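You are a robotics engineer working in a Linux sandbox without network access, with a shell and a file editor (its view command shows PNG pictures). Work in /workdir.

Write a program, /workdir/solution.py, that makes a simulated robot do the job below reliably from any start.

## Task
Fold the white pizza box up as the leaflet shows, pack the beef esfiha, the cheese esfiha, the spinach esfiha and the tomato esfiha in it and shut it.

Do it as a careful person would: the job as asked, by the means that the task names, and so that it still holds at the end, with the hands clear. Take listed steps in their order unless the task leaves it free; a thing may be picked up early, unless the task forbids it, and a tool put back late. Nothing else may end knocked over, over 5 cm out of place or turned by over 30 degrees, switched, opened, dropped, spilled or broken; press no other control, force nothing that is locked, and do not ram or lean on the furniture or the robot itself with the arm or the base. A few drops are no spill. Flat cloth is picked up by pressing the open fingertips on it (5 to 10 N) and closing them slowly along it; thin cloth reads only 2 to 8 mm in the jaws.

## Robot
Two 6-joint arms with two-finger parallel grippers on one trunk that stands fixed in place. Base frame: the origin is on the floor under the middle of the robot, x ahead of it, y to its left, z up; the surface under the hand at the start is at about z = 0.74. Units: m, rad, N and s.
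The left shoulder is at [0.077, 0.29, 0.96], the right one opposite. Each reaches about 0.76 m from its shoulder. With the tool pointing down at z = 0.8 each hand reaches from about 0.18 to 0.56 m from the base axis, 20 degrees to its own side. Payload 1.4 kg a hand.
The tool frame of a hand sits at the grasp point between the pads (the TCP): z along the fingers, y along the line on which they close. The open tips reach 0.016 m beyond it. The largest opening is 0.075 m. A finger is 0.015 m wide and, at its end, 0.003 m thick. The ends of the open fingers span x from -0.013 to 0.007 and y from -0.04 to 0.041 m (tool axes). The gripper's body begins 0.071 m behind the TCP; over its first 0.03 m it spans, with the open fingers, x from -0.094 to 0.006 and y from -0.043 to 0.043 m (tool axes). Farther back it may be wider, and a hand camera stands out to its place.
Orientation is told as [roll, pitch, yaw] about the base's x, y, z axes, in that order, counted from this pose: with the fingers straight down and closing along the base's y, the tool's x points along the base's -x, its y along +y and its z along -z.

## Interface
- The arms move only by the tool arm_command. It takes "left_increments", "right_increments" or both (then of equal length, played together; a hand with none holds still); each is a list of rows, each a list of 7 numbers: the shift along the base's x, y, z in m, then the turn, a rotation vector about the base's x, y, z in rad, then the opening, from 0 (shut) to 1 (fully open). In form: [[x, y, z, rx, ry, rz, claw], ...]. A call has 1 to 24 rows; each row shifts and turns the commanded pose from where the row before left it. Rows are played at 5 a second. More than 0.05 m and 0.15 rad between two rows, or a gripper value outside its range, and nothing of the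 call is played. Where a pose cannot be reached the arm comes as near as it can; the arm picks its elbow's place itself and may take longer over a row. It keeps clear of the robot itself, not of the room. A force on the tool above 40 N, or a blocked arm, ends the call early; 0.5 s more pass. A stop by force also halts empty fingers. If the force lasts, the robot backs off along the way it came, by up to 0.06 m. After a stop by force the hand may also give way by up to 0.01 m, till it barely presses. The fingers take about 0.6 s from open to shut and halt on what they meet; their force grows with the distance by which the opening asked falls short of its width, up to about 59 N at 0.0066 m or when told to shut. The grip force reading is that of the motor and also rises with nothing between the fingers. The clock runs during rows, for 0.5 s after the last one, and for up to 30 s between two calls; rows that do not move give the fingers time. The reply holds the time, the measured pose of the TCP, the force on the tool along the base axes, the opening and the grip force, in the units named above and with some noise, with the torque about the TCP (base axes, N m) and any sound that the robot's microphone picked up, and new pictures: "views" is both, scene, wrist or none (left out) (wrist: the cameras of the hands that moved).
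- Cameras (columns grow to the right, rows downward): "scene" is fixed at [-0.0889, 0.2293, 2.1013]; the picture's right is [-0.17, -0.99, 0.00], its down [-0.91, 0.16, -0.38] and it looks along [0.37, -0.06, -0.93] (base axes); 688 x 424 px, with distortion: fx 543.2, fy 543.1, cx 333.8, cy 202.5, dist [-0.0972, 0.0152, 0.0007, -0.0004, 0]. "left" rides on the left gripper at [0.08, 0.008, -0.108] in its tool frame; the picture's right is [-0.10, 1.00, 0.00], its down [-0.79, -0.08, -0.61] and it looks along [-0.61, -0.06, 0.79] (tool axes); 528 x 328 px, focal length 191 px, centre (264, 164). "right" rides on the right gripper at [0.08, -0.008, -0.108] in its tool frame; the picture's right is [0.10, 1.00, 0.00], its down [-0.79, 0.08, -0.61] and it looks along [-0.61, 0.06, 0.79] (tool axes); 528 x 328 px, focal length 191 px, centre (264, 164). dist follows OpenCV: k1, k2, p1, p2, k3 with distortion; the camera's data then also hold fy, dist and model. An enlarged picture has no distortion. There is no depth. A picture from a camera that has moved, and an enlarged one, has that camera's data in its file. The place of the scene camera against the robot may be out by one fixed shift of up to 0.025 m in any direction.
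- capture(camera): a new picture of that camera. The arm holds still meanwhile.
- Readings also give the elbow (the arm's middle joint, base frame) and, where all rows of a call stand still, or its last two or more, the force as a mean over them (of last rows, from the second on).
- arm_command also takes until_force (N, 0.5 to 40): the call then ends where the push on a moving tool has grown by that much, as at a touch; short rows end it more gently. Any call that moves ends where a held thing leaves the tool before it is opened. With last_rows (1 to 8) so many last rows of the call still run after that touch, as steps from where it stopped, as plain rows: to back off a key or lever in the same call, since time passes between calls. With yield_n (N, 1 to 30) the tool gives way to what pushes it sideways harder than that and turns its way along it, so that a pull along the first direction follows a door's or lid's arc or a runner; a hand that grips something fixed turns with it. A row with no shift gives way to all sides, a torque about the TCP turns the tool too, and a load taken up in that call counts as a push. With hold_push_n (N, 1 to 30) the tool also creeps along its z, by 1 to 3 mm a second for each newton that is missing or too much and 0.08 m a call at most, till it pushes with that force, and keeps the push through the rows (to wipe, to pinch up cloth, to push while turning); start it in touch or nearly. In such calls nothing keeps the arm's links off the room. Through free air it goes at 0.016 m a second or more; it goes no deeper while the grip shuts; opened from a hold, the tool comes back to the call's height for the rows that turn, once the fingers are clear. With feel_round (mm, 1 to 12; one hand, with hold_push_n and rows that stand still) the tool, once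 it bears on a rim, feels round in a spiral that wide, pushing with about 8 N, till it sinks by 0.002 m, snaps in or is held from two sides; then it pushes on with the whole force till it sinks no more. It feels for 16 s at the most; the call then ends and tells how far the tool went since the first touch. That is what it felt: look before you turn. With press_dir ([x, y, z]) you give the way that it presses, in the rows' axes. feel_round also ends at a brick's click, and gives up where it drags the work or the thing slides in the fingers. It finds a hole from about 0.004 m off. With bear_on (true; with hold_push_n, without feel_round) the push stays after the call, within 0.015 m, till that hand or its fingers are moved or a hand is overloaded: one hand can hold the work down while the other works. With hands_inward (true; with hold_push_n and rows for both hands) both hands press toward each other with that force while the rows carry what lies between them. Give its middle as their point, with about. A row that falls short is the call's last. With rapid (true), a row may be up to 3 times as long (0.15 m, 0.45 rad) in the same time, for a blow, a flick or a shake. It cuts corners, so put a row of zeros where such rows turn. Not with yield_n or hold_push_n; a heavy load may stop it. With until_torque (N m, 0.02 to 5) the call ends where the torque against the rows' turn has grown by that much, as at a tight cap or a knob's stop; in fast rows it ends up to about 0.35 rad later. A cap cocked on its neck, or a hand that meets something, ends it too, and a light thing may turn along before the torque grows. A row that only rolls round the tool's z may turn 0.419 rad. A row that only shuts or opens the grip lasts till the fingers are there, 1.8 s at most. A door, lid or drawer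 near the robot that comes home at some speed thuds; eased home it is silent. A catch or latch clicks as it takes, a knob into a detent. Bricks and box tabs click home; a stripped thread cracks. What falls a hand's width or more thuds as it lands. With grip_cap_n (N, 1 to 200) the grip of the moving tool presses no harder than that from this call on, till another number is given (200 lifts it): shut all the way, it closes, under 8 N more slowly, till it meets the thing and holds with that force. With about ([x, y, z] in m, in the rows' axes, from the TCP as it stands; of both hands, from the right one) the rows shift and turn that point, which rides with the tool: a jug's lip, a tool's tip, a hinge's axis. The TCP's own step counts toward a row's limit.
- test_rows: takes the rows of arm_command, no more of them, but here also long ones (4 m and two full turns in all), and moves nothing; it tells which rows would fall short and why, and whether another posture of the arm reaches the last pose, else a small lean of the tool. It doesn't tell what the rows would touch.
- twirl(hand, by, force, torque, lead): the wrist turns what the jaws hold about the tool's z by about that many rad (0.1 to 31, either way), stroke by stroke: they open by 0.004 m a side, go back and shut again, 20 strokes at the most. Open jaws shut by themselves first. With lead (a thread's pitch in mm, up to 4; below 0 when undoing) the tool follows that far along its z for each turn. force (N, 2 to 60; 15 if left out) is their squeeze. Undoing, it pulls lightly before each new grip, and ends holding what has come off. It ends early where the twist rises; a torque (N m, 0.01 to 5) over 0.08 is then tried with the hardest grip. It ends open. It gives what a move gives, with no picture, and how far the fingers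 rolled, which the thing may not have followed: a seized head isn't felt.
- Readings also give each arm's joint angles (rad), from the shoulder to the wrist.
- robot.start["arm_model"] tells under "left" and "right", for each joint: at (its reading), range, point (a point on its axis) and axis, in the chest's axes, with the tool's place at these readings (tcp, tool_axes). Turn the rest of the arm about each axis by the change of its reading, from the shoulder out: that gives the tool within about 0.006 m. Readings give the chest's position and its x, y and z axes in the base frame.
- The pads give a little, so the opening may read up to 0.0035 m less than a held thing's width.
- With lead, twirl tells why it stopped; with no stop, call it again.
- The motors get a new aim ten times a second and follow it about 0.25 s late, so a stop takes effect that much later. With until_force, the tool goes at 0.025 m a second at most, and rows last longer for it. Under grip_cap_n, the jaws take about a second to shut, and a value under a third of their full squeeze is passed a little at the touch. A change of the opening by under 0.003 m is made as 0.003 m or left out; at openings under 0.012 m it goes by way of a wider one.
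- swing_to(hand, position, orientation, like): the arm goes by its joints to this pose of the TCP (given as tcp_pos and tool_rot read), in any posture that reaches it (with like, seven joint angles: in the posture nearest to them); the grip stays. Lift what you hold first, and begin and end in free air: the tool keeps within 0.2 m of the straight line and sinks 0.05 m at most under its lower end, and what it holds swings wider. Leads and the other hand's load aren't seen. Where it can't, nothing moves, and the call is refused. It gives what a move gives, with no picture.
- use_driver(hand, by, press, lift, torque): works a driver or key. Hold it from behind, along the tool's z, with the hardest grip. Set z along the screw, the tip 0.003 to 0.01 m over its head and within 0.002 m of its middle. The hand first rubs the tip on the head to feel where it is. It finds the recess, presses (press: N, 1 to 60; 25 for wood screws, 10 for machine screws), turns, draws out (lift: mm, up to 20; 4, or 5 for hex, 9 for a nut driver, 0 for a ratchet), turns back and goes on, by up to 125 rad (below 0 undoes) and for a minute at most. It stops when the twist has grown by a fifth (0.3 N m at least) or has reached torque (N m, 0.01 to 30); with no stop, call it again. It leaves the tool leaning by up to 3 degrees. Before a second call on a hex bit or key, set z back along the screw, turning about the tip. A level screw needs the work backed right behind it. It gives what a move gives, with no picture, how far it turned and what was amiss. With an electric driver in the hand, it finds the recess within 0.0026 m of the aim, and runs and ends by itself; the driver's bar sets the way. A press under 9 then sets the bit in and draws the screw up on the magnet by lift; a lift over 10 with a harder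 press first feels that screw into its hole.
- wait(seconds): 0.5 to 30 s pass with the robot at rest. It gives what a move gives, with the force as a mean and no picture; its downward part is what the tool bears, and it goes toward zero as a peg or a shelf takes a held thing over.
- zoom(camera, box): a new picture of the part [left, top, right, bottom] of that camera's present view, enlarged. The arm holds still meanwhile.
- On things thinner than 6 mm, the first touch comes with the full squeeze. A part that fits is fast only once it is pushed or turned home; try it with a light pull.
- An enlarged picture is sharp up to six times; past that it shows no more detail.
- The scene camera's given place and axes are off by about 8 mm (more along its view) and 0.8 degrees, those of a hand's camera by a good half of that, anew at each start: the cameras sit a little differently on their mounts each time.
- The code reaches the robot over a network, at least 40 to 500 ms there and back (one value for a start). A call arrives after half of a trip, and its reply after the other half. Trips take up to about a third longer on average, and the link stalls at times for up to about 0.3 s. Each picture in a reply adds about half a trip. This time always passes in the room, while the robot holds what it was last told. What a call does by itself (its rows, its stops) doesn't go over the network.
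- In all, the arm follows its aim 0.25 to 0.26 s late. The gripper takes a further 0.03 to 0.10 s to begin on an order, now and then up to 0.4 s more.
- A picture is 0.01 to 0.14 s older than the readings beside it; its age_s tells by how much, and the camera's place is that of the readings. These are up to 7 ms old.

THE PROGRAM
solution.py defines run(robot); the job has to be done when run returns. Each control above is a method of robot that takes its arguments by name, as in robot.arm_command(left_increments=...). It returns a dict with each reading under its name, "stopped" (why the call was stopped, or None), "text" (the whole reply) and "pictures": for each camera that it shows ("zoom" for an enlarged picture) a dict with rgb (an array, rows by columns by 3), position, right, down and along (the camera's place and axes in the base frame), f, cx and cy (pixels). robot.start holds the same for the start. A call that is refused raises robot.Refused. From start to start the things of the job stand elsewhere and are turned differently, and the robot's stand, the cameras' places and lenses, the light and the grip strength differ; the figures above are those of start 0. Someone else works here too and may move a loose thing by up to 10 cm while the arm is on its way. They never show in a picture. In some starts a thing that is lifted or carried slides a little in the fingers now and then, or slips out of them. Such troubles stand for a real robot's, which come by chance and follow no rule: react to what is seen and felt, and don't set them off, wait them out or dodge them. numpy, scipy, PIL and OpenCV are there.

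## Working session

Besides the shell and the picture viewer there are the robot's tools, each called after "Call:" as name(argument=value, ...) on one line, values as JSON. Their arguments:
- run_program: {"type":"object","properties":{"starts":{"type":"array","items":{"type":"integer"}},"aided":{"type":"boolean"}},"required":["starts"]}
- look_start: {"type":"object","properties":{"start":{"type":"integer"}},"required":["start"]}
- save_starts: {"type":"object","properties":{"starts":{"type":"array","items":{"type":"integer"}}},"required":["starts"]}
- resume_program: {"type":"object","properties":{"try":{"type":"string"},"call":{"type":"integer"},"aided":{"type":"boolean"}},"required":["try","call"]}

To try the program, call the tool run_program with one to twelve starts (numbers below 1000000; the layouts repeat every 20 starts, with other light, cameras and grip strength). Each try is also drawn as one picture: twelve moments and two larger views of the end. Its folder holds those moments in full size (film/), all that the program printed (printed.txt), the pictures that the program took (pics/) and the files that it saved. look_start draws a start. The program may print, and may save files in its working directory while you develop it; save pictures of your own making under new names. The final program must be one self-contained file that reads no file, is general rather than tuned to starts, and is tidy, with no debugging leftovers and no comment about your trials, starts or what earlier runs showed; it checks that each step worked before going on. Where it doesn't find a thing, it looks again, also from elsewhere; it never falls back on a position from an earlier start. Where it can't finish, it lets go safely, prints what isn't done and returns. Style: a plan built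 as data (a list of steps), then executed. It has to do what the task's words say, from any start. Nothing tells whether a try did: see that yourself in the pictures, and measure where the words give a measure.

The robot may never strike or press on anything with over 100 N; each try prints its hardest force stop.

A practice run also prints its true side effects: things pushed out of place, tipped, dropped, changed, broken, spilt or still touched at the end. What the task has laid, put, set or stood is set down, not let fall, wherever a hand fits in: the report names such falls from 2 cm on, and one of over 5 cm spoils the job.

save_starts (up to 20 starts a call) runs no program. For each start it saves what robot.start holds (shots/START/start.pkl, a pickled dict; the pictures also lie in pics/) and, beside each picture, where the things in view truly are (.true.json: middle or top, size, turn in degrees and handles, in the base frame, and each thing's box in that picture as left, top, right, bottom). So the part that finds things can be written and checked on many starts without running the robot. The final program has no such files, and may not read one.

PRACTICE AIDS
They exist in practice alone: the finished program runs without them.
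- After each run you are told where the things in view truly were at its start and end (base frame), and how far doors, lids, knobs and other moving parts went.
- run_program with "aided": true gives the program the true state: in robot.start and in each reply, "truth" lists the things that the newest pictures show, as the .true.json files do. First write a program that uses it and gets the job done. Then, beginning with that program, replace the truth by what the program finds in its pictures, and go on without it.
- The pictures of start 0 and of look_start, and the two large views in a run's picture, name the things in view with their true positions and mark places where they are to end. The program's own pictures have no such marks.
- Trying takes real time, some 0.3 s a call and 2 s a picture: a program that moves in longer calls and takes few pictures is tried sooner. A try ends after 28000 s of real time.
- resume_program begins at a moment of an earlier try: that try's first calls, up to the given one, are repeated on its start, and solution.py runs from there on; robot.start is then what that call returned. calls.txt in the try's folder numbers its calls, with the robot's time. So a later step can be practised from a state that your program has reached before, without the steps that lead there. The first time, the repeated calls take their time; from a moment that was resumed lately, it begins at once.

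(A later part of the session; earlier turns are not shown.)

Call:
run_program(starts=[11], aided=true)

```text
start 11: the program ran to its end; ended at 1 s after 6 calls; force stops 0; side effects: none; picture: runs/002_start11/film.png
truly, at the start (base frame, m): white pizza box middle [0.484, 0.151, 0.741], turned -15.0 degrees; beef esfiha middle [0.411, -0.235, 0.752], turned -76.0 degrees; white pizza box inside top [0.484, 0.153, 0.743], turned -15.0 degrees; cheese esfiha middle [0.464, -0.165, 0.752], turned -6.0 degrees; spinach esfiha middle [0.544, -0.203, 0.752], turned 64.0 degrees; tomato esfiha middle [0.596, -0.133, 0.752], turned 134.0 degrees; white pizza box left front ear middle [0.341, 0.062, 0.741], turned to -0.0 degrees (shut 90.0, open 0.0); white pizza box left side middle [0.372, 0.18, 0.741], turned to 0.0 degrees (shut 90.0, open 0.0); white pizza box front wall middle [0.454, 0.034, 0.741], turned to -0.0 degrees (shut 90.0, open 0.0); white pizza box wall top middle [0.447, 0.008, 0.741], turned to -0.0 degrees (shut 90.0, open 0.0); white pizza box inner wall middle [0.44, -0.019, 0.741], turned to 0.0 degrees (shut 90.0, open 0.0); white pizza box left back ear middle [0.403, 0.296, 0.741], turned to 0.0 degrees (shut 90.0, open 0.0); white pizza box back wall middle [0.514, 0.268, 0.741], turned to -0.0 degrees (shut 90.0, open 0.0); white pizza box right front ear middle [0.565, 0.003, 0.741], turned to -0.0 degrees (shut 90.0, open 0.0); esfiha tray middle [0.504, -0.184, 0.744], turned -76.0 degrees; white pizza box right side middle [0.596, 0.122, 0.741], turned to 0.0 degrees (shut 90.0, open 0.0)
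truly, at the end (base frame, m): white pizza box middle [0.484, 0.151, 0.741], turned -15.0 degrees; beef esfiha middle [0.411, -0.235, 0.752], turned -76.0 degrees; white pizza box inside top [0.484, 0.153, 0.743], turned -15.0 degrees; cheese esfiha middle [0.464, -0.165, 0.752], turned -6.0 degrees; spinach esfiha middle [0.544, -0.203, 0.752], turned 64.0 degrees; tomato esfiha middle [0.596, -0.133, 0.752], turned 134.0 degrees; white pizza box left front ear middle [0.341, 0.062, 0.741], turned to -0.0 degrees (shut 90.0, open 0.0); white pizza box left side middle [0.372, 0.18, 0.741], turned to 0.0 degrees (shut 90.0, open 0.0); white pizza box front wall middle [0.454, 0.034, 0.741], turned to -0.0 degrees (shut 90.0, open 0.0); white pizza box wall top middle [0.447, 0.008, 0.741], turned to -0.0 degrees (shut 90.0, open 0.0); white pizza box inner wall middle [0.44, -0.019, 0.741], turned to 0.0 degrees (shut 90.0, open 0.0); white pizza box left back ear middle [0.403, 0.296, 0.741], turned to 0.0 degrees (shut 90.0, open 0.0); white pizza box back wall middle [0.514, 0.268, 0.741], turned to -0.0 degrees (shut 90.0, open 0.0); white pizza box right front ear middle [0.565, 0.003, 0.741], turned to -0.0 degrees (shut 90.0, open 0.0); esfiha tray middle [0.504, -0.184, 0.744], turned -76.0 degrees; white pizza box right side middle [0.596, 0.122, 0.741], turned to 0.0 degrees (shut 90.0, open 0.0)
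truly, parts that move: white pizza box left front ear turns from 90 (shut) to 0 (open) degrees: -0 at the start, -0 to -0 on the way, -0 at the end; white pizza box left side turns from 90 (shut) to 0 (open) degrees: 0 at the start, 0 to 0 on the way, 0 at the end; white pizza box front wall turns from 90 (shut) to 0 (open) degrees: -0 at the start, -0 to -0 on the way, -0 at the end; white pizza box wall top turns from 90 (shut) to 0 (open) degrees: -0 at the start, -0 to -0 on the way, -0 at the end; white pizza box inner wall turns from 90 (shut) to 0 (open) degrees: 0 at the start, 0 to 0 on the way, 0 at the end; white pizza box left back ear turns from 90 (shut) to 0 (open) degrees: 0 at the start, 0 to 0 on the way, 0 at the end; white pizza box back wall turns from 90 (shut) to 0 (open) degrees: -0 at the start, -0 to -0 on the way, -0 at the end; white pizza box right front ear turns from 90 (shut) to 0 (open) degrees: -0 at the start, -0 to -0 on the way, -0 at the end
side', 'top': [0.484, 0.153, 0.743], 'size': [0.156, 0.156], 'yaw': -15.0}
{'name': 'cheese esfiha', 'centre': [0.464, -0.165, 0.752], 'size': [0.054, 0.054, 0.017], 'yaw': -6.0, 'tilt': 0, 'foot_top_z': [0.744, 0.761]}
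{'name': 'spinach esfiha', 'centre': [0.544, -0.203, 0.752], 'size': [0.054, 0.054, 0.017], 'yaw': 64.0, 'tilt': 0, 'foot_top_z': [0.744, 0.761]}
{'name': 'tomato esfiha', 'centre': [0.596, -0.133, 0.752], 'size': [0.054, 0.054, 0.017], 'yaw': 134.0, 'tilt': 0, 'foot_top_z': [0.744, 0.761]}
{'name': 'white pizza box left front ear', 'centre': [0.341, 0.062, 0.741], 'handles': [[0.345, 0.037, 0.741]], 'moves': 'turns', 'axis': [-0.97, 0.25, 0.0], 'pivot': [0.348, 0.09, 0.741], 'now': -0.0, 'shut_open': [90.0, 0.0]}
{'name': 'white pizza box left side', 'centre': [0.372, 0.18, 0.741], 'moves': 'turns', 'axis': [0.25, 0.97, 0.0], 'pivot': [0.396, 0.174, 0.741], 'now': 0.0, 'shut_open': [90.0, 0.0]}
{'name': 'white pizza box front wall', 'centre': [0.454, 0.034, 0.741], 'moves': 'turns', 'axis': [-0.97, 0.25, 0.0], 'pivot': [0.46, 0.057, 0.741], 'now': -0.0, 'shut_open': [90.0, 0.0]}
{'name': 'white pizza box wall top', 'centre': [0.447, 0.008, 0.741], 'moves': 'turns', 'axis': [-0.97, 0.25, 0.0], 'pivot': [0.448, 0.011, 0.741], 'now': -0.0, 'shut_open': [90.0, 0.0]}
{'name': 'white pizza box inner wall', 'centre': [0.44, -0.019, 0.741], 'handles': [[0.436, -0.034, 0.741]], 'moves': 'turns', 'axis': [-0.97, 0.25, 0.0], 'pivot': [0.446, 0.004, 0.741], 'now': 0.0, 'shut_open': [90.0, 0.0]}
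{'name': 'white pizza box left back ear', 'centre': [0.403, 0.296, 0.741], 'handles': [[0.417, 0.314, 0.741]], 'moves': 'turns', 'axis': [0.97, -0.25, 0.0], 'pivot': [0.395, 0.27, 0.741], 'now': 0.0, 'shut_open': [90.0, 0.0]}
{'name': 'white pizza box back wall', 'centre': [0.514, 0.268, 0.741], 'moves': 'turns', 'axis': [0.97, -0.25, 0.0], 'pivot': [0.508, 0.244, 0.741], 'now': -0.0, 'shut_open': [90.0, 0.0]}
{'name': 'white pizza box right front ear', 'centre': [0.565, 0.003, 0.741], 'handles': [[0.555, -0.018, 0.741]], 'moves': 'turns', 'axis': [-0.97, 0.25, 0.0], 'pivot': [0.573, 0.031, 0.741], 'now': -0.0, 'shut_open': [90.0, 0.0]}
{'name': 'esfiha tray', 'centre': [0.504, -0.184, 0.744], 'size': [0.155, 0.3, 0.008], 'yaw': -76.0, 'tilt': 0, 'foot_top_z': [0.74, 0.748]}
{'name': 'white pizza box right side', 'centre': [0.596, 0.122, 0.741], 'moves': 'turns', 'axis': [-0.25, -0.97, 0.0], 'pivot': [0.573, 0.128, 0.741], 'now': 0.0, 'shut_open': [90.0, 0.0]}
```

```bash
cd /workdir; ls -R runs; cat runs/002_start11/calls.txt; python3 -c "
from PIL import Image
import glob
for f in sorted(glob.glob('runs/002_start11/pics/*.png')): print(f, Image.open(f).size)"
python3 -c "
import json,pickle
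names=set()
for i in range(10,20):
    T={}
    for c in ['scene','left','right']:
        for t in json.load(open(f'shots/{i}/pics/000_{c}.true.json'))['things']: T[t['name']]=t
    names|=set(T)
    b=T.get('white pizza box'); tr=T.get('esfiha tray',{'centre':0,'yaw':0})
    s=pickle.load(open(f'shots/{i}/start.pkl','rb'))
    print(i,b['centre'],b['size'],b['yaw'],'tray',tr['centre'],tr['yaw'], 'cam',s['pictures']['scene']['position'],s['pictures']['scene']['f'], s['left_tcp_pos'],s['right_tcp_pos'])
print(names)
"
```

```text
runs:
002_start11

runs/002_start11:
calls.txt
film
film.png
pics
printed.txt
solution.py

runs/002_start11/film:
00_0s.png
01_0s.png
02_0s.png
03_0s.png
04_0s.png
05_0s.png
06_1s.png
07_1s.png
08_1s.png
09_1s.png
10_1s.png
11_1s.png

runs/002_start11/pics:
000_left.json
000_left.png
000_right.json
000_right.png
000_scene.json
000_scene.png
001_zoom.json
001_zoom.png
002_zoom.json
002_zoom.png
003_zoom.json
003_zoom.png
004_zoom.json
004_zoom.png
005_zoom.json
005_zoom.png
006_zoom.json
006_zoom.png
1 0.1 s zoom
2 0.3 s zoom
3 0.5 s zoom
4 0.7 s zoom
5 1.0 s zoom
6 1.2 s zoom
runs/002_start11/pics/000_left.png (528, 328)
runs/002_start11/pics/000_right.png (528, 328)
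runs/002_start11/pics/000_scene.png (688, 424)
runs/002_start11/pics/001_zoom.png (688, 420)
runs/002_start11/pics/002_zoom.png (688, 420)
runs/002_start11/pics/003_zoom.png (688, 420)
runs/002_start11/pics/004_zoom.png (688, 420)
runs/002_start11/pics/005_zoom.png (688, 420)
runs/002_start11/pics/006_zoom.png (688, 420)
10 [0.51, 0.199, 0.741] [0.183, 0.193, 0.003] 18.0 tray 0 0 cam [ 0.0977 -0.4188  1.7063] 450.4 [0.3586, 0.1635, 0.9522] [0.33, -0.5211, 0.9522]
11 [0.484, 0.151, 0.741] [0.183, 0.193, 0.003] -15.0 tray [0.504, -0.184, 0.744] -76.0 cam [0.2614 0.1831 1.7839] 543.2 [0.3182, 0.101, 0.9517] [0.2883, -0.1677, 1.0055]
12 [0.468, 0.239, 0.741] [0.183, 0.193, 0.003] 16.0 tray [0.505, -0.145, 0.744] -84.0 cam [0.1988 0.3601 1.7781] 384.3 [0.3104, 0.1223, 0.9825] [0.3616, -0.1599, 0.9528]
13 [0.343, 0.181, 0.741] [0.183, 0.193, 0.003] 19.0 tray [0.361, -0.198, 0.744] -74.0 cam [ 0.2605 -0.7419  1.0744] 543.2 [0.3162, 0.1034, 0.9518] [0.3507, -0.1822, 0.9518]
14 [0.42, 0.145, 0.741] [0.183, 0.193, 0.003] -15.0 tray [0.465, -0.202, 0.744] -71.0 cam [-0.0143  0.9713  1.7159] 543.2 [0.2629, 0.0769, 1.0123] [0.3273, -0.2208, 0.9527]
15 [0.414, 0.112, 0.741] [0.183, 0.193, 0.003] -13.0 tray [0.458, -0.229, 0.744] 90.0 cam [-0.0195  0.3528  2.0627] 543.2 [0.2681, 0.0503, 0.952] [0.3332, -0.2134, 0.9513]
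16 [0.456, 0.131, 0.741] [0.183, 0.193, 0.003] 23.0 tray [0.512, -0.164, 0.744] 93.0 cam [0.1933 0.7836 1.4786] 426.1 [0.264, 0.0688, 0.9739] [0.3405, -0.1998, 0.9518]
17 [0.381, 0.153, 0.741] [0.183, 0.193, 0.003] 14.0 tray [0.358, -0.195, 0.744] -97.0 cam [ 0.153  -0.0054  1.7429] 476.3 [0.3209, 0.096, 0.9517] [0.3274, -0.2227, 0.9511]
18 [0.421, 0.049, 0.741] [0.183, 0.193, 0.003] -6.0 tray [0.405, -0.253, 0.744] -102.0 cam [ 0.0915 -0.058   1.7236] 521.0 [0.2699, 0.039, 0.982] [0.2798, -0.2789, 0.9801]
19 [0.479, 0.188, 0.741] [0.183, 0.193, 0.003] -5.0 tray [0.462, -0.202, 0.744] -87.0 cam [0.1626 0.3226 1.7874] 459.6 [0.2688, 0.0513, 0.9528] [0.3345, -0.2102, 0.9754]
{'white pizza box left side', 'esfiha tray', 'white pizza box front wall', 'white pizza box wall top', 'white pizza box back wall', 'white pizza box left front ear', 'white pizza box right front ear', 'tomato esfiha', 'spinach esfiha', 'white pizza box right side', 'white pizza box inside', 'white pizza box', 'beef esfiha', 'white pizza box lid', 'white pizza box left lid wing', 'white pizza box inner wall', 'cheese esfiha', 'white pizza box left back ear'}
```

```bash
cd /workdir; python3 -c "
from PIL import Image
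W=Image.new('RGB',(688*2,420*3))
for n in range(6):
    W.paste(Image.open(f'runs/002_start11/pics/00{n+1}_zoom.png'),((n%2)*688,(n//2)*420))
W.save('/tmp/a.png')"
```

```text
(no output)
```

View /tmp/a.png

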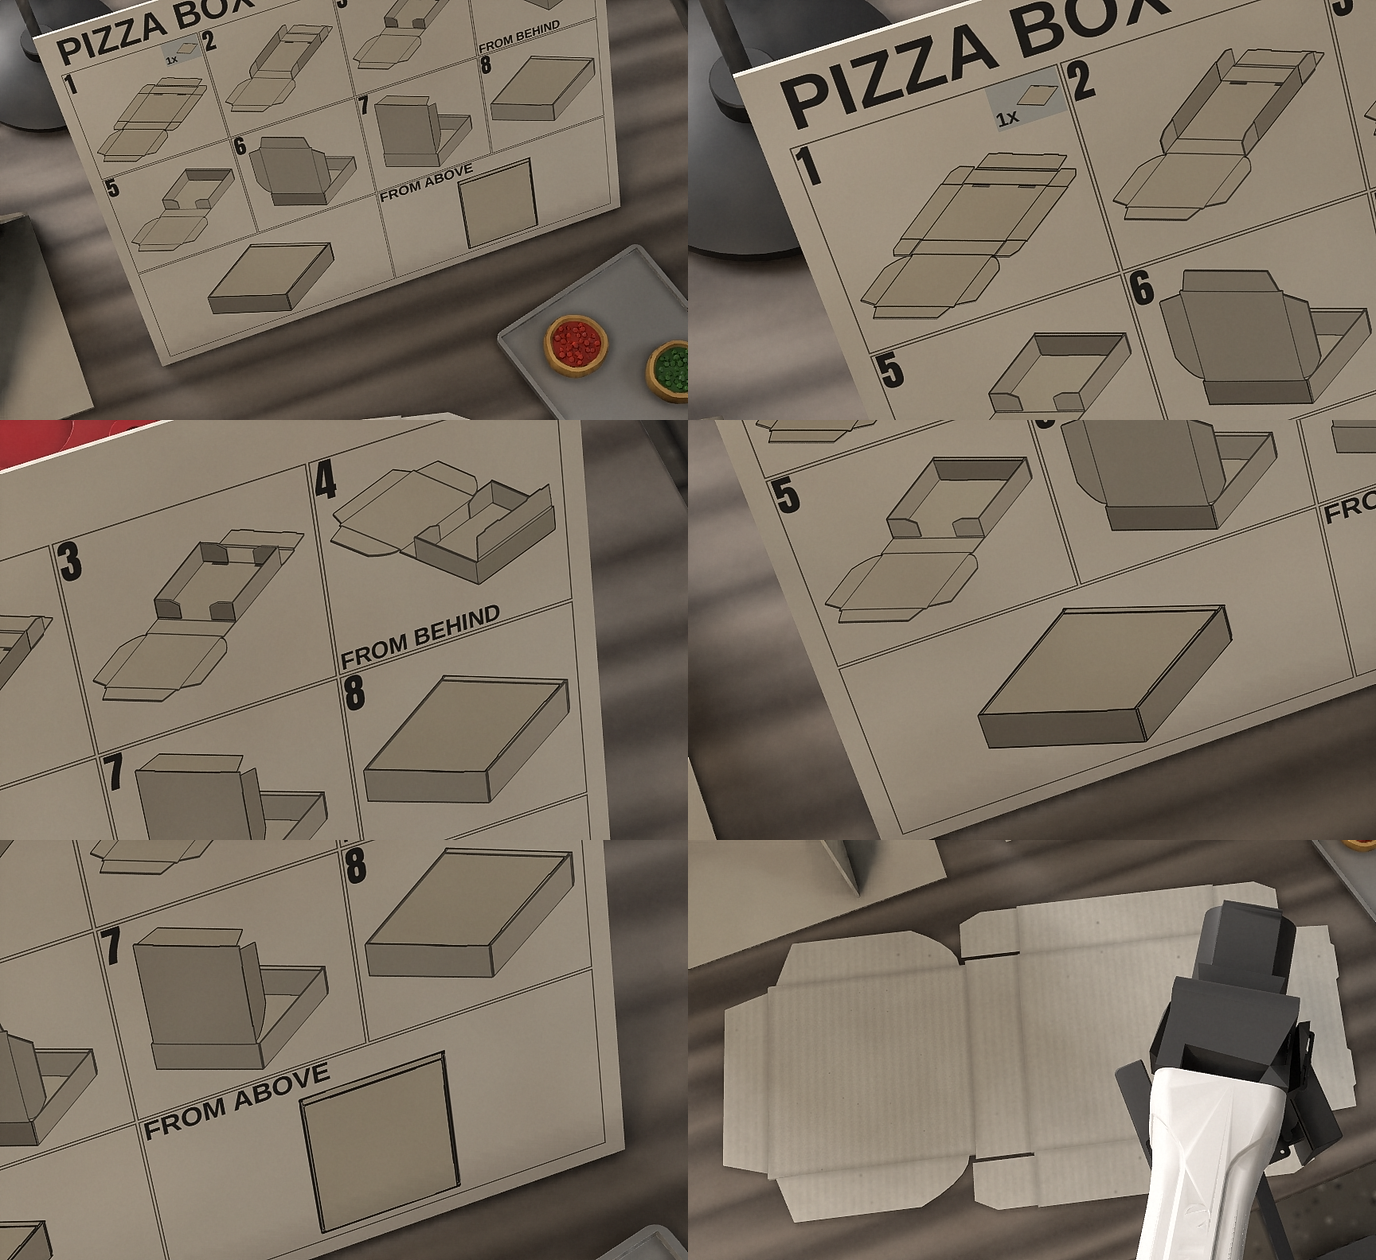

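```bash
cd /workdir; pip list 2>/dev/null | head -40; which gcc g++ cc; python3 -c "
import json,pickle
for i in range(20):
    for c in ['scene','left','right']:
        for t in json.load(open(f'shots/{i}/pics/000_{c}.true.json'))['things']:
            if 'lid' in t['name'] and c=='scene': print(i,t)
s=pickle.load(open('shots/1/start.pkl','rb'))
print({k:(v if k!='rgb' else v.shape) for k,v in s['pictures']['left'].items()})
" | cut -c1-330 | head -12
cat > solution.py <<'E'
import pickle, numpy as np
def run(robot):
    def show(tag,r):
        print(tag, r['time_s'], r['left_tcp_pos'], r['left_tool_rot'], r['left_force'], r['left_opening'], r['stopped'])
    r=robot.arm_command(left_increments=[[0,0,0,0,0,0,1]]*2); show('still',r); print(r['text']); print(list(r))
    r=robot.arm_command(left_increments=[[0,0,0,0,0,0,1]]*2); show('still',r)
    for d in ([0.02,0,0],[0.02,0,0],[-0.02,0,0],[-0.02,0,0],[0,0,0.02],[0,0,0.02],[0,0,-0.02],[0,0,-0.02],[0,0.02,0],[0,0.02,0],[0,-0.02,0],[0,-0.02,0],[0,0,0]):
        r=robot.arm_command(left_increments=[d+[0,0,0,1]]); show(d,r)
    r=robot.wait(seconds=2); show('wait',r)
    print(robot.test_rows(left_increments=[[0.5,0,0,0,0,0,1]])['text'])
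    r=robot.swing_to(hand='left',position=[0.1,0.6,1.15],orientation=[0,0,1.2]); show('swing',r); print(r['text'])
    robot.capture(camera='scene')
    for y in range(2):
        for x in range(3):
            robot.zoom(camera='scene',box=[100+x*95,110+y*60,100+x*95+115,110+y*60+71])
    robot.zoom(camera='scene',box=[80,90,400,270])
E
```

```text
5 {'name': 'white pizza box left lid wing', 'centre': [0.406, 0.405, 0.741], 'handles': [[0.393, 0.417, 0.741]], 'moves': 'turns', 'axis': [0.02, 1.0, 0.0], 'pivot': [0.425, 0.402, 0.741], 'now': 0.0, 'shut_open': [90.0, 0.0], 'box': [97, 228, 173, 256]}
6 {'name': 'white pizza box left lid wing', 'centre': [0.37, 0.35, 0.741], 'handles': [[0.355, 0.358, 0.741]], 'moves': 'turns', 'axis': [-0.16, 0.99, 0.0], 'pivot': [0.389, 0.349, 0.741], 'now': 0.0, 'shut_open': [90.0, 0.0], 'box': [314, 286, 343, 361]}
8 {'name': 'white pizza box left lid wing', 'centre': [0.278, 0.242, 0.741], 'handles': [[0.262, 0.248, 0.741]], 'moves': 'turns', 'axis': [-0.33, 0.94, 0.0], 'pivot': [0.297, 0.245, 0.741], 'now': 0.0, 'shut_open': [90.0, 0.0], 'box': [162, 70, 220, 113]}
8 {'name': 'white pizza box lid', 'centre': [0.379, 0.274, 0.741], 'moves': 'turns', 'axis': [0.94, 0.33, 0.0], 'pivot': [0.41, 0.187, 0.741], 'now': 0.0, 'shut_open': [90.0, 0.0], 'box': [173, 50, 289, 112]}
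10 {'name': 'white pizza box left lid wing', 'centre': [0.336, 0.395, 0.741], 'handles': [[0.32, 0.401, 0.741]], 'moves': 'turns', 'axis': [-0.31, 0.95, 0.0], 'pivot': [0.355, 0.398, 0.741], 'now': 0.0, 'shut_open': [90.0, 0.0], 'box': [175, 97, 229, 126]}
10 {'name': 'white pizza box lid', 'centre': [0.438, 0.424, 0.741], 'moves': 'turns', 'axis': [0.95, 0.31, 0.0], 'pivot': [0.466, 0.337, 0.741], 'now': 0.0, 'shut_open': [90.0, 0.0], 'box': [177, 55, 253, 122]}
16 {'name': 'white pizza box left lid wing', 'centre': [0.266, 0.311, 0.741], 'handles': [[0.25, 0.316, 0.741]], 'moves': 'turns', 'axis': [-0.39, 0.92, 0.0], 'pivot': [0.285, 0.316, 0.741], 'now': 0.0, 'shut_open': [90.0, 0.0], 'box': [360, 271, 390, 340]}
16 {'name': 'white pizza box lid', 'centre': [0.365, 0.349, 0.741], 'moves': 'turns', 'axis': [0.92, 0.39, 0.0], 'pivot': [0.4, 0.265, 0.741], 'now': -0.0, 'shut_open': [90.0, 0.0], 'box': [281, 268, 372, 351]}
18 {'name': 'white pizza box left lid wing', 'centre': [0.34, 0.298, 0.741], 'handles': [[0.328, 0.31, 0.741]], 'moves': 'turns', 'axis': [0.1, 0.99, 0.0], 'pivot': [0.358, 0.293, 0.741], 'now': 0.0, 'shut_open': [90.0, 0.0], 'box': [196, 207, 227, 223]}
{'position': array([0.1923, 0.0409, 1.059 ]), 'right': array([ 0.0999,  0.995 , -0.0032]), 'down': array([ 0.7839, -0.0767,  0.6163]), 'along': array([ 0.6129, -0.0641, -0.7876]), 'f': 190.6, 'cx': 264.0, 'cy': 164.0, 'age_s': 0.049, 'rgb': (328, 528, 3)}which: no gcc in (/usr/local/sbin:/usr/local/bin:/usr/sbin:/usr/bin:/sbin:/bin)
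which: no g++ in (/usr/local/sbin:/usr/local/bin:/usr/sbin:/usr/bin:/sbin:/bin)
which: no cc in (/usr/local/sbin:/usr/local/bin:/usr/sbin:/usr/bin:/sbin:/bin)
```

Call:
run_program(starts=[17])

```text
start 17: the program crashed; ended at 15 s after 18 calls; force stops 0; side effects: none; picture: runs/003_start17/film.png
truly, at the start (base frame, m): white pizza box middle [0.381, 0.153, 0.741], turned 14.0 degrees; beef esfiha middle [0.253, -0.211, 0.752], turned -97.0 degrees; white pizza box inside top [0.381, 0.155, 0.743], turned 14.0 degrees; cheese esfiha middle [0.327, -0.163, 0.752], turned -27.0 degrees; spinach esfiha middle [0.388, -0.227, 0.752], turned 43.0 degrees; tomato esfiha middle [0.462, -0.179, 0.752], turned 113.0 degrees; esfiha tray middle [0.358, -0.195, 0.744], turned -97.0 degrees; white pizza box left side middle [0.269, 0.125, 0.741], turned to 0.0 degrees (shut 90.0, open 0.0); white pizza box left front ear middle [0.299, 0.006, 0.741], turned to -0.0 degrees (shut 90.0, open 0.0); white pizza box front wall middle [0.41, 0.036, 0.741], turned to -0.0 degrees (shut 90.0, open 0.0); white pizza box wall top middle [0.417, 0.009, 0.741], turned to -0.0 degrees (shut 90.0, open 0.0); white pizza box inner wall middle [0.424, -0.017, 0.741], turned to 0.0 degrees (shut 90.0, open 0.0); white pizza box left back ear middle [0.24, 0.242, 0.741], turned to 0.0 degrees (shut 90.0, open 0.0); white pizza box back wall middle [0.352, 0.27, 0.741], turned to -0.0 degrees (shut 90.0, open 0.0); white pizza box right side middle [0.494, 0.181, 0.741], turned to 0.0 degrees (shut 90.0, open 0.0); white pizza box right front ear middle [0.523, 0.062, 0.741], turned to -0.0 degrees (shut 90.0, open 0.0)
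truly, at the end (base frame, m): white pizza box middle [0.381, 0.153, 0.741], turned 14.0 degrees; beef esfiha middle [0.253, -0.211, 0.752], turned -97.0 degrees; white pizza box inside top [0.381, 0.155, 0.743], turned 14.0 degrees; cheese esfiha middle [0.327, -0.163, 0.752], turned -27.0 degrees; spinach esfiha middle [0.388, -0.227, 0.752], turned 43.0 degrees; tomato esfiha middle [0.462, -0.179, 0.752], turned 113.0 degrees; esfiha tray middle [0.358, -0.195, 0.744], turned -97.0 degrees; white pizza box left side middle [0.269, 0.125, 0.741], turned to 0.0 degrees (shut 90.0, open 0.0); white pizza box left front ear middle [0.299, 0.006, 0.741], turned to -0.0 degrees (shut 90.0, open 0.0); white pizza box front wall middle [0.41, 0.036, 0.741], turned to -0.0 degrees (shut 90.0, open 0.0); white pizza box wall top middle [0.417, 0.009, 0.741], turned to -0.0 degrees (shut 90.0, open 0.0); white pizza box inner wall middle [0.424, -0.017, 0.741], turned to 0.0 degrees (shut 90.0, open 0.0); white pizza box left back ear middle [0.24, 0.242, 0.741], turned to 0.0 degrees (shut 90.0, open 0.0); white pizza box back wall middle [0.352, 0.27, 0.741], turned to -0.0 degrees (shut 90.0, open 0.0); white pizza box right side middle [0.494, 0.181, 0.741], turned to 0.0 degrees (shut 90.0, open 0.0); white pizza box right front ear middle [0.523, 0.062, 0.741], turned to -0.0 degrees (shut 90.0, open 0.0)
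truly, parts that move: white pizza box left side turns from 90 (shut) to 0 (open) degrees: 0 at the start, 0 to 0 on the way, 0 at the end; white pizza box left front ear turns from 90 (shut) to 0 (open) degrees: -0 at the start, -0 to -0 on the way, -0 at the end; white pizza box front wall turns from 90 (shut) to 0 (open) degrees: -0 at the start, -0 to -0 on the way, -0 at the end; white pizza box wall top turns from 90 (shut) to 0 (open) degrees: -0 at the start, -0 to -0 on the way, -0 at the end; white pizza box inner wall turns from 90 (shut) to 0 (open) degrees: 0 at the start, 0 to 0 on the way, 0 at the end; white pizza box left back ear turns from 90 (shut) to 0 (open) degrees: 0 at the start, 0 to 0 on the way, 0 at the end; white pizza box back wall turns from 90 (shut) to 0 (open) degrees: -0 at the start, -0 to -0 on the way, -0 at the end; white pizza box right side turns from 90 (shut) to 0 (open) degrees: 0 at the start, 0 to 0 on the way, 0 at the end
t_joint angles', 'left_elbow', 'right_tcp_pos', 'right_tool_rot', 'right_force', 'right_mean force', 'right_torque', 'right_opening', 'right_finger_force', 'right_joint angles', 'right_elbow', "left joints allow a turn about the tool's z of", 'chest position', 'chest axes', 'pictures']
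still 1.9 [0.3209, 0.0961, 0.9517] [0.0, -0.004, -0.003] [0.1, -0.1, -0.3] 0.0749 None
[0.02, 0, 0] 2.7 [0.3396, 0.0965, 0.9517] [-0.002, -0.005, 0.0] [-3.8, 1.7, -1.5] 0.0749 None
[0.02, 0, 0] 3.5 [0.3606, 0.0976, 0.952] [-0.002, -0.007, 0.0] [-4.2, 1.1, -1.3] 0.0749 None
[-0.02, 0, 0] 4.2 [0.3405, 0.0996, 0.9509] [0.001, -0.002, -0.005] [4.1, -3.6, 1.2] 0.0749 None
[-0.02, 0, 0] 5.0 [0.3208, 0.0979, 0.9507] [0.001, -0.002, -0.005] [3.5, -1.3, 1.2] 0.0749 None
[0, 0, 0.02] 5.8 [0.3207, 0.0992, 0.97] [0.001, -0.002, -0.003] [-0.1, 0.7, -1.1] 0.0749 None
[0, 0, 0.02] 6.5 [0.3203, 0.0987, 0.9916] [0.0, -0.005, -0.005] [-2.3, 2.2, -2.2] 0.0749 None
[0, 0, -0.02] 7.3 [0.3209, 0.0972, 0.9725] [0.0, -0.005, -0.005] [0.3, 0.1, 1.3] 0.0749 None
[0, 0, -0.02] 8.1 [0.3224, 0.0965, 0.9526] [0.0, -0.005, -0.005] [0.0, 0.2, 1.0] 0.0749 None
[0, 0.02, 0] 9.0 [0.3211, 0.1156, 0.9518] [0.002, -0.002, -0.002] [4.5, -3.2, 0.7] 0.0749 None
[0, 0.02, 0] 9.7 [0.321, 0.1344, 0.9525] [0.002, -0.002, 0.0] [3.4, -2.2, 0.6] 0.0749 None
[0, -0.02, 0] 10.5 [0.3197, 0.1158, 0.9517] [0.0, -0.005, -0.005] [-1.9, 1.8, -1.8] 0.0749 None
[0, -0.02, 0] 11.2 [0.3202, 0.0958, 0.9527] [-0.001, -0.007, -0.005] [0.2, -0.2, 0.9] 0.0749 None
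[0, 0, 0] 12.0 [0.3203, 0.0958, 0.9528] [-0.001, -0.007, -0.005] [-0.2, 0.4, -0.3] 0.0749 None
wait 14.6 [0.3203, 0.0958, 0.9528] [-0.001, -0.007, -0.005] [-2.5, 1.2, 0.3] 0.0749 None
left hand would fall short: row 1 (row 1: joint 4 at its end (1 is at the shoulder); short by 0.387 m and 0.0 rad; no clear posture reaches the last pose from here)
Traceback (most recent call last):
  File "solution.py", line 11, in run
    r=robot.swing_to(hand='left',position=[0.1,0.6,1.15],orientation=[0,0,1.2]); show('swing',r); print(r['text'])
Refused: it found no way there; nothing moved
```

```bash
cd /workdir; sed -n 16,50p runs/003_start17/printed.txt | head -3; head -32 runs/003_start17/printed.txt | cut -c1-200; python3 -c "
import numpy, scipy, cv2, PIL; print(numpy.__version__, scipy.__version__, cv2.__version__, PIL.__version__)
import pkgutil; print(sorted(m.name for m in pkgutil.iter_modules() if 'site-packages' in str(m.module_finder)))"
```

```text
right_torque: [-0.01, 0.02, 0.03]
right_opening: 0.0749
right_finger_force: 0.1
still 1.0 [0.3209, 0.0961, 0.9517] [0.0, -0.004, -0.003] [-0.8, 0.0, -0.6] 0.0749 None
time_s: 1.0
left_tcp_pos: [0.3209, 0.0961, 0.9517]
left_tool_rot: [0.0, -0.004, -0.003]
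left_force: [-0.8, 0.0, -0.6]
left_mean force: [-0.73, 0.0, -0.18]
left_torque: [0.02, -0.02, -0.02]
left_opening: 0.0749
left_finger_force: 0.0
left_joint angles: [0.59, 0.365, 0.0, 1.503, 1.271, 1.573, 0.588]
left_elbow: [0.1552, 0.236, 1.2071]
right_tcp_pos: [0.3275, -0.2226, 0.9511]
right_tool_rot: [0.003, -0.007, 0.0]
right_force: [-0.2, 0.0, -0.6]
right_mean force: [-0.72, -0.22, -0.36]
right_torque: [-0.01, 0.02, 0.03]
right_opening: 0.0749
right_finger_force: 0.1
right_joint angles: [0.243, 0.185, 0.0, 1.737, 1.215, 1.569, 0.243]
right_elbow: [0.126, -0.284, 1.2201]
left joints allow a turn about the tool's z of: [2.793, -1.396]
chest position: [0.0002, -0.0001, 0.9601]
chest axes: [[1.0, 0.0, 0.0], [0.0, 1.0, 0.0], [0.0, 0.0, 1.0]]
['stopped', 'text', 'time_s', 'left_tcp_pos', 'left_tool_rot', 'left_force', 'left_mean force', 'left_torque', 'left_opening', 'left_finger_force', 'left_joint angles', 'left_elbow', 'right_tcp_pos', 
still 1.9 [0.3209, 0.0961, 0.9517] [0.0, -0.004, -0.003] [0.1, -0.1, -0.3] 0.0749 None
[0.02, 0, 0] 2.7 [0.3396, 0.0965, 0.9517] [-0.002, -0.005, 0.0] [-3.8, 1.7, -1.5] 0.0749 None
[0.02, 0, 0] 3.5 [0.3606, 0.0976, 0.952] [-0.002, -0.007, 0.0] [-4.2, 1.1, -1.3] 0.0749 None
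[-0.02, 0, 0] 4.2 [0.3405, 0.0996, 0.9509] [0.001, -0.002, -0.005] [4.1, -3.6, 1.2] 0.0749 None
[-0.02, 0, 0] 5.0 [0.3208, 0.0979, 0.9507] [0.001, -0.002, -0.005] [3.5, -1.3, 1.2] 0.0749 None
[0, 0, 0.02] 5.8 [0.3207, 0.0992, 0.97] [0.001, -0.002, -0.003] [-0.1, 0.7, -1.1] 0.0749 None
[0, 0, 0.02] 6.5 [0.3203, 0.0987, 0.9916] [0.0, -0.005, -0.005] [-2.3, 2.2, -2.2] 0.0749 None
[0, 0, -0.02] 7.3 [0.3209, 0.0972, 0.9725] [0.0, -0.005, -0.005] [0.3, 0.1, 1.3] 0.0749 None
2.3.5 1.16.1 4.12.0 12.3.0
['OpenGL', 'PIL', 'absl', 'etils', 'fsspec', 'glfw', 'importlib_resources', 'mujoco', 'numpy', 'scipy', 'typing_extensions', 'zipp']
```

```bash
mkdir -p /workdir/dev && cd /workdir/dev && cat > kin.py <<'E'
import numpy as np, cv2
from scipy.spatial.transform import Rotation

DOWN = np.diag([-1.0, 1.0, -1.0])
JOINTS = [0, 1, 3, 4, 5, 6]


def vec(*a):
    return np.array(a, float)


def unit(v):
    return np.asarray(v, float) / np.linalg.norm(v)


def rot(rotvec):
    return cv2.Rodrigues(np.asarray(rotvec, float).reshape(3, 1))[0]


def rotvec(R):
    return Rotation.from_matrix(R).as_rotvec()


def pose(R=np.eye(3), p=(0, 0, 0)):
    T = np.eye(4)
    T[:3, :3], T[:3, 3] = R, p
    return T


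def inv(T):
    return pose(T[:3, :3].T, -T[:3, :3].T @ T[:3, 3])


def apply(T, pts):
    return np.asarray(pts, float) @ T[:3, :3].T + T[:3, 3]


def turn_about(point, axis, angle):
    R = rot(np.asarray(axis, float) * angle)
    return pose(R, np.asarray(point, float) - R @ np.asarray(point, float))


def read_pose(reply, hand):
    R = Rotation.from_euler('xyz', reply[hand + '_tool_rot']).as_matrix() @ DOWN
    return pose(R, reply[hand + '_tcp_pos'])


class Chain:
    """Kinematics of one arm, from the robot's own model."""

    def __init__(self, start, hand):
        m = start['arm_model'][hand]
        self.at = np.array(m['at'])[JOINTS]
        self.range = np.array(m['range'])[JOINTS]
        self.points = np.array(m['point'])[JOINTS] + start['chest position']
        self.axes = np.array([unit(m['axis'][j]) for j in JOINTS])
        u, _, vt = np.linalg.svd(np.array(m['tool_axes']).T)
        self.tool = pose(u @ vt, np.array(m['tcp']) + start['chest position'])

    def frames(self, q):
        T, out = np.eye(4), []
        for p, a, d in zip(self.points, self.axes, q - self.at):
            T = T @ turn_about(p, a, d)
            out.append(T)
        return out

    def forward(self, q):
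        """Tool pose and its Jacobian (shift, turn)."""
        F = self.frames(q)
        T = F[-1] @ self.tool
        axes = np.array([f[:3, :3] @ a for f, a in zip(F, self.axes)])
        points = np.array([apply(f, p) for f, p in zip(F, self.points)])
        return T, np.vstack([np.cross(axes, T[:3, 3] - points).T, axes.T])

    def solve(self, goal, q, margin=0.03):
        """Joint angles for a pose, and what is left of the way there."""
        q = np.array(q, float)
        w = vec(1, 1, 1, .2, .2, .2)
        for _ in range(40):
            T, J = self.forward(q)
            e = np.r_[goal[:3, 3] - T[:3, 3], rotvec(goal[:3, :3] @ T[:3, :3].T)] * w
            if np.linalg.norm(e) < 2e-4:
                break
            J = J * w[:, None]
            step = np.linalg.solve(J.T @ J + 1e-4 * np.eye(6), J.T @ e)
            step *= min(1, .4 / np.abs(step).max())
            q = np.clip(q + step, self.range[:, 0] + margin, self.range[:, 1] - margin)
        return q, np.linalg.norm(e)
E
cat > t1.py <<'E'
from kin import *
import pickle
s=pickle.load(open('../shots/17/start.pkl','rb'))
for h in ['left','right']:
    c=Chain(s,h)
    print(np.round(c.forward(c.at)[0]-read_pose(s,h),4))
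c=Chain(s,'left')
print(np.round(c.forward(np.array([0.59, 0.365, 1.503, 1.271, 1.573, 0.588]))[0],4))
# reach map, left arm, tool down at z=.76, yaw options
for yaw in [0,-45,-90,-135,45,90]:
  print('yaw',yaw)
  for x in np.arange(.65,.14,-.05):
    row=''
    for y in np.arange(.6,-.31,-.05):
        G=pose(rot([0,0,np.radians(yaw)])@DOWN,[x,y,.76])
        q,e=c.solve(G,c.at)
        row+='#' if e<1e-3 else '.'
    print('%.2f'%x,row)
E
python3 t1.py | paste - - - - 2>/dev/null | head -0; python3 t1.py > /tmp/o.txt; head -12 /tmp/o.txt; tail -72 /tmp/o.txt | pr -6 -t -w 170
```

```text
[[-0.     -0.0002 -0.0005  0.0001]
 [-0.0002  0.     -0.0002  0.    ]
 [ 0.0005 -0.0002 -0.      0.0001]
 [ 0.      0.      0.      0.    ]]
[[-0.     -0.0005 -0.0007  0.0002]
 [-0.0005  0.     -0.0002 -0.0001]
 [ 0.0007 -0.0002 -0.      0.0003]
 [ 0.      0.      0.      0.    ]]
[[-1.000e+00  2.200e-03  3.400e-03  3.211e-01]
 [ 2.200e-03  1.000e+00  4.000e-04  9.630e-02]
 [-3.400e-03  4.000e-04 -1.000e+00  9.519e-01]
 [ 0.000e+00  0.000e+00  0.000e+00  1.000e+00]]
yaw 0			    yaw -45			yaw -90			    yaw -135			yaw 45			    yaw 90
0.65 ...................    0.65 ...................	0.65 ...................    0.65 ...................	0.65 ...................    0.65 ...................
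0.60 ...................    0.60 ...................	0.60 ...................    0.60 ...................	0.60 ...................    0.60 ...................
0.55 .....###...........    0.55 ...#####...........	0.55 .#########.........    0.55 .........##........	0.55 .....#####.........    0.55 ...#########.......
0.50 ..#########........    0.50 .##########........	0.50 .###########.......    0.50 .........####......	0.50 ..##########.......    0.50 .###########.......
0.45 #############......    0.45 #############......	0.45 ..###########......    0.45 ........######.....	0.45 ##############.....    0.45 ###########........
0.40 ##############.....    0.40 ##############.....	0.40 ..############.....    0.40 ........#######....	0.40 ###############....    0.40 ###########........
0.35 ###############....    0.35 ##############.....	0.35 ...############....    0.35 ........#######....	0.35 ################...    0.35 ##########.........
0.30 ################...    0.30 ###############....	0.30 ...############....    0.30 .......#########...	0.30 ################...    0.30 ##########.........
0.25 ################...    0.25 ################...	0.25 ....############...    0.25 .......#########...	0.25 #################..    0.25 #########..........
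0.20 #################..    0.20 ################...	0.20 ....############...    0.20 .......#########...	0.20 #################..    0.20 #########..........
0.15 #################..    0.15 ################...	0.15 .......#########...    0.15 ........#########..	0.15 ##############.....    0.15 ######.............
```

```bash
cd /workdir/dev && cat > mot.py <<'E'
from kin import *
import pickle

HANDS = ('left', 'right')


def down(yaw=0.0, tilt=0.0, toward=0.0):
    """Fingers down, turned by yaw, then leant so that they point toward a compass direction (degrees)."""
    t = np.radians(toward)
    return rot(np.radians(tilt) * vec(np.sin(t), -np.cos(t), 0)) @ rot([0, 0, np.radians(yaw)]) @ DOWN


class Arms:
    def __init__(self, robot, state=None):
        self.robot = robot
        self.last = robot.start
        self.log = []
        self.aim = {h: read_pose(robot.start, h) for h in HANDS}
        self.grip = {h: 1.0 for h in HANDS}
        if state:
            self.aim, self.grip, self.chain = state['aim'], state['grip'], state['chain']
        else:
            self.chain = {h: Chain(robot.start, h) for h in HANDS}
        self.calls = state['calls'] if state else 0
        self.states = {}

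    def call(self, name, **kw):
        r = getattr(self.robot, name)(**kw)
        self.calls += 1
        if 'left_tcp_pos' in r:
            self.last = r
        self.log.append((self.calls, name, {k: v for k, v in kw.items() if 'incr' not in k}, {k: v for k, v in r.items() if k != 'pictures'},
                         {h: self.aim[h].copy() for h in HANDS}, r.get('pictures')))
        return r

    def read(self, h):
        return read_pose(self.last, h)

    def joints(self, h):
        return np.array(self.last[h + '_joint angles'])[JOINTS]

    def play(self, paths, step=.03, turn=.12, **kw):
        """paths: hand -> list of (pose, grip); played together."""
        n = len(next(iter(paths.values())))
        rows = {h: [] for h in paths}
        for i in range(n):
            d = {}
            for h, path in paths.items():
                T, g = path[i]
                d[h] = (T[:3, 3] - self.aim[h][:3, 3], rotvec(T[:3, :3] @ self.aim[h][:3, :3].T), self.grip[h], self.grip[h] if g is None else g)
                self.aim[h], self.grip[h] = T.copy(), d[h][3]
            k = max(1, *(int(np.ceil(max(np.linalg.norm(s) / step, np.linalg.norm(r) / turn) - 1e-6)) for s, r, _, _ in d.values()))
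            for h, (s, r, g0, g1) in d.items():
                rows[h] += [[*map(float, s / k), *map(float, r / k), float(np.clip(g0 + (g1 - g0) * (j + 1) / k, 0, 1))] for j in range(k)]
        total = len(next(iter(rows.values())))
        for a in range(0, total, 24):
            r = self.call('arm_command', **{h + '_increments': rows[h][a:a + 24] for h in rows}, **kw)
            if r['stopped']:
                print('stopped', r['stopped'])
                for h in rows:
                    self.aim[h] = self.read(h)
                break
        return r

    def go(self, h, T, grip=None, **kw):
        return self.play({h: [(T, grip)]}, **kw)

    def save(self):
        pickle.dump(self.log, open('log.pkl', 'wb'))
E
cat > build.sh <<'E'
#!/bin/bash
# usage: build.sh a.py b.py ... -> ../solution.py
cd /workdir/dev
cat "$@" | grep -vE '^from (kin|mot|vis|model|job|devlib) import' > ../solution.py
python3 -m py_compile ../solution.py
E
chmod +x build.sh
cat > e1.py <<'E'
def run(robot):
    A=Arms(robot)
    A.play({'left':[(pose(down(40),[0.2,0.65,1.0]),1)],'right':[(pose(down(0),[0.33,-0.3,1.0]),1)]})
    A.call('capture',camera='scene')
    for y in range(3):
        for x in range(3):
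            A.call('zoom',camera='scene',box=[100+x*85,85+y*50,100+x*85+115,85+y*50+71])
    # look at the right gripper from the left camera
    A.play({'left':[(pose(down(-90,45,-90),[0.36,0.1,0.92]),1)],'right':[(pose(down(0),[0.33,-0.12,0.87]),1)]},views='both')
    A.call('zoom',camera='left',box=[164,100,364,224])
    A.go('right',pose(down(-90),[0.36,-0.12,0.87]),1,views='both')
    A.call('zoom',camera='left',box=[164,100,364,224])
    A.go('right',pose(down(-90),[0.36,-0.12,0.87]),0,views='both')
    A.call('zoom',camera='left',box=[164,100,364,224])
    A.go('right',pose(down(90),[0.36,-0.12,0.87]),0,views='both')
    A.call('zoom',camera='left',box=[164,100,364,224])
    A.save()
E
./build.sh kin.py mot.py e1.py
```

```text
(no output)
```

Call:
run_program(starts=[17], aided=true)

```text
start 17: the program ran to its end; ended at 22 s after 20 calls; force stops 0; side effects: none; picture: runs/004_start17/film.png
truly, at the start (base frame, m): white pizza box middle [0.381, 0.153, 0.741], turned 14.0 degrees; beef esfiha middle [0.253, -0.211, 0.752], turned -97.0 degrees; white pizza box inside top [0.381, 0.155, 0.743], turned 14.0 degrees; cheese esfiha middle [0.327, -0.163, 0.752], turned -27.0 degrees; spinach esfiha middle [0.388, -0.227, 0.752], turned 43.0 degrees; tomato esfiha middle [0.462, -0.179, 0.752], turned 113.0 degrees; esfiha tray middle [0.358, -0.195, 0.744], turned -97.0 degrees; white pizza box left side middle [0.269, 0.125, 0.741], turned to 0.0 degrees (shut 90.0, open 0.0); white pizza box left front ear middle [0.299, 0.006, 0.741], turned to -0.0 degrees (shut 90.0, open 0.0); white pizza box front wall middle [0.41, 0.036, 0.741], turned to -0.0 degrees (shut 90.0, open 0.0); white pizza box wall top middle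 [0.417, 0.009, 0.741], turned to -0.0 degrees (shut 90.0, open 0.0); white pizza box inner wall middle [0.424, -0.017, 0.741], turned to 0.0 degrees (shut 90.0, open 0.0); white pizza box left back ear middle [0.24, 0.242, 0.741], turned to 0.0 degrees (shut 90.0, open 0.0); white pizza box back wall middle [0.352, 0.27, 0.741], turned to -0.0 degrees (shut 90.0, open 0.0); white pizza box right side middle [0.494, 0.181, 0.741], turned to 0.0 degrees (shut 90.0, open 0.0); white pizza box right front ear middle [0.523, 0.062, 0.741], turned to -0.0 degrees (shut 90.0, open 0.0)
truly, at the end (base frame, m): white pizza box middle [0.381, 0.153, 0.741], turned 14.0 degrees; beef esfiha middle [0.253, -0.211, 0.752], turned -97.0 degrees; white pizza box inside top [0.381, 0.155, 0.743], turned 14.0 degrees; cheese esfiha middle [0.327, -0.163, 0.752], turned -27.0 degrees; spinach esfiha middle [0.388, -0.227, 0.752], turned 43.0 degrees; tomato esfiha middle [0.462, -0.179, 0.752], turned 113.0 degrees; esfiha tray middle [0.358, -0.195, 0.744], turned -97.0 degrees; white pizza box inner wall middle [0.424, -0.017, 0.741], turned to 0.0 degrees (shut 90.0, open 0.0); white pizza box front wall middle [0.41, 0.036, 0.741], turned to -0.0 degrees (shut 90.0, open 0.0); white pizza box left side middle [0.269, 0.125, 0.741], turned to 0.0 degrees (shut 90.0, open 0.0); white pizza box wall top middle [0.417, 0.009, 0.741], turned to -0.0 degrees (shut 90.0, open 0.0); white pizza box left front ear middle [0.299, 0.006, 0.741], turned to -0.0 degrees (shut 90.0, open 0.0); white pizza box right side middle [0.494, 0.181, 0.741], turned to 0.0 degrees (shut 90.0, open 0.0); white pizza box right front ear middle [0.523, 0.062, 0.741], turned to -0.0 degrees (shut 90.0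, open 0.0); white pizza box back wall middle [0.352, 0.27, 0.741], turned to -0.0 degrees (shut 90.0, open 0.0); white pizza box left back ear middle [0.24, 0.242, 0.741], turned to 0.0 degrees (shut 90.0, open 0.0)
truly, parts that move: white pizza box left side turns from 90 (shut) to 0 (open) degrees: 0 at the start, 0 to 0 on the way, 0 at the end; white pizza box left front ear turns from 90 (shut) to 0 (open) degrees: -0 at the start, -0 to -0 on the way, -0 at the end; white pizza box front wall turns from 90 (shut) to 0 (open) degrees: -0 at the start, -0 to -0 on the way, -0 at the end; white pizza box wall top turns from 90 (shut) to 0 (open) degrees: -0 at the start, -0 to -0 on the way, -0 at the end; white pizza box inner wall turns from 90 (shut) to 0 (open) degrees: 0 at the start, 0 to 0 on the way, 0 at the end; white pizza box left back ear turns from 90 (shut) to 0 (open) degrees: 0 at the start, 0 to 0 on the way, 0 at the end; white pizza box back wall turns from 90 (shut) to 0 (open) degrees: -0 at the start, -0 to -0 on the way, -0 at the end; white pizza box right side turns from 90 (shut) to 0 (open) degrees: 0 at the start, 0 to 0 on the way, 0 at the end
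```

```bash
cd /workdir; ls runs/004_start17 runs/004_start17/pics | grep -v json | tr '\n' ' '; cat > dev/mont.py <<'E'
import sys
from PIL import Image
# mont.py cols width files... -> /tmp/a.png
cols=int(sys.argv[1]); w=int(sys.argv[2]); fs=sys.argv[3:]
ims=[Image.open(f).convert('RGB') for f in fs]
h=int(w*ims[0].size[1]/ims[0].size[0])
W=Image.new('RGB',(cols*w,h*((len(ims)+cols-1)//cols)))
for n,i in enumerate(ims): W.paste(i.resize((w,h),Image.LANCZOS),((n%cols)*w,(n//cols)*h))
W.save('/tmp/a.png')
E
cd runs/004_start17/pics; python3 ../../../dev/mont.py 3 528 $(ls *.png | tail -16 | grep -E 'left|zoom|right' | tail -12); ls *.png | tail -16 | grep -E 'left|zoom|right' | tail -12
```

```text
runs/004_start17: calls.txt film film.png log.pkl pics printed.txt solution.py  runs/004_start17/pics: 000_left.png 000_right.png 000_scene.png 002_scene.png 003_zoom.png 004_zoom.png 005_zoom.png 006_zoom.png 007_zoom.png 008_zoom.png 009_zoom.png 010_zoom.png 011_zoom.png 012_left.png 012_right.png 012_scene.png 013_zoom.png 014_right.png 014_scene.png 015_zoom.png 016_right.png 016_scene.png 017_zoom.png 018_right.png 018_scene.png 019_right.png 019_scene.png 020_zoom.png 011_zoom.png
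012_left.png
012_right.png
013_zoom.png
014_right.png
015_zoom.png
016_right.png
017_zoom.png
018_right.png
019_right.png
020_zoom.png
```

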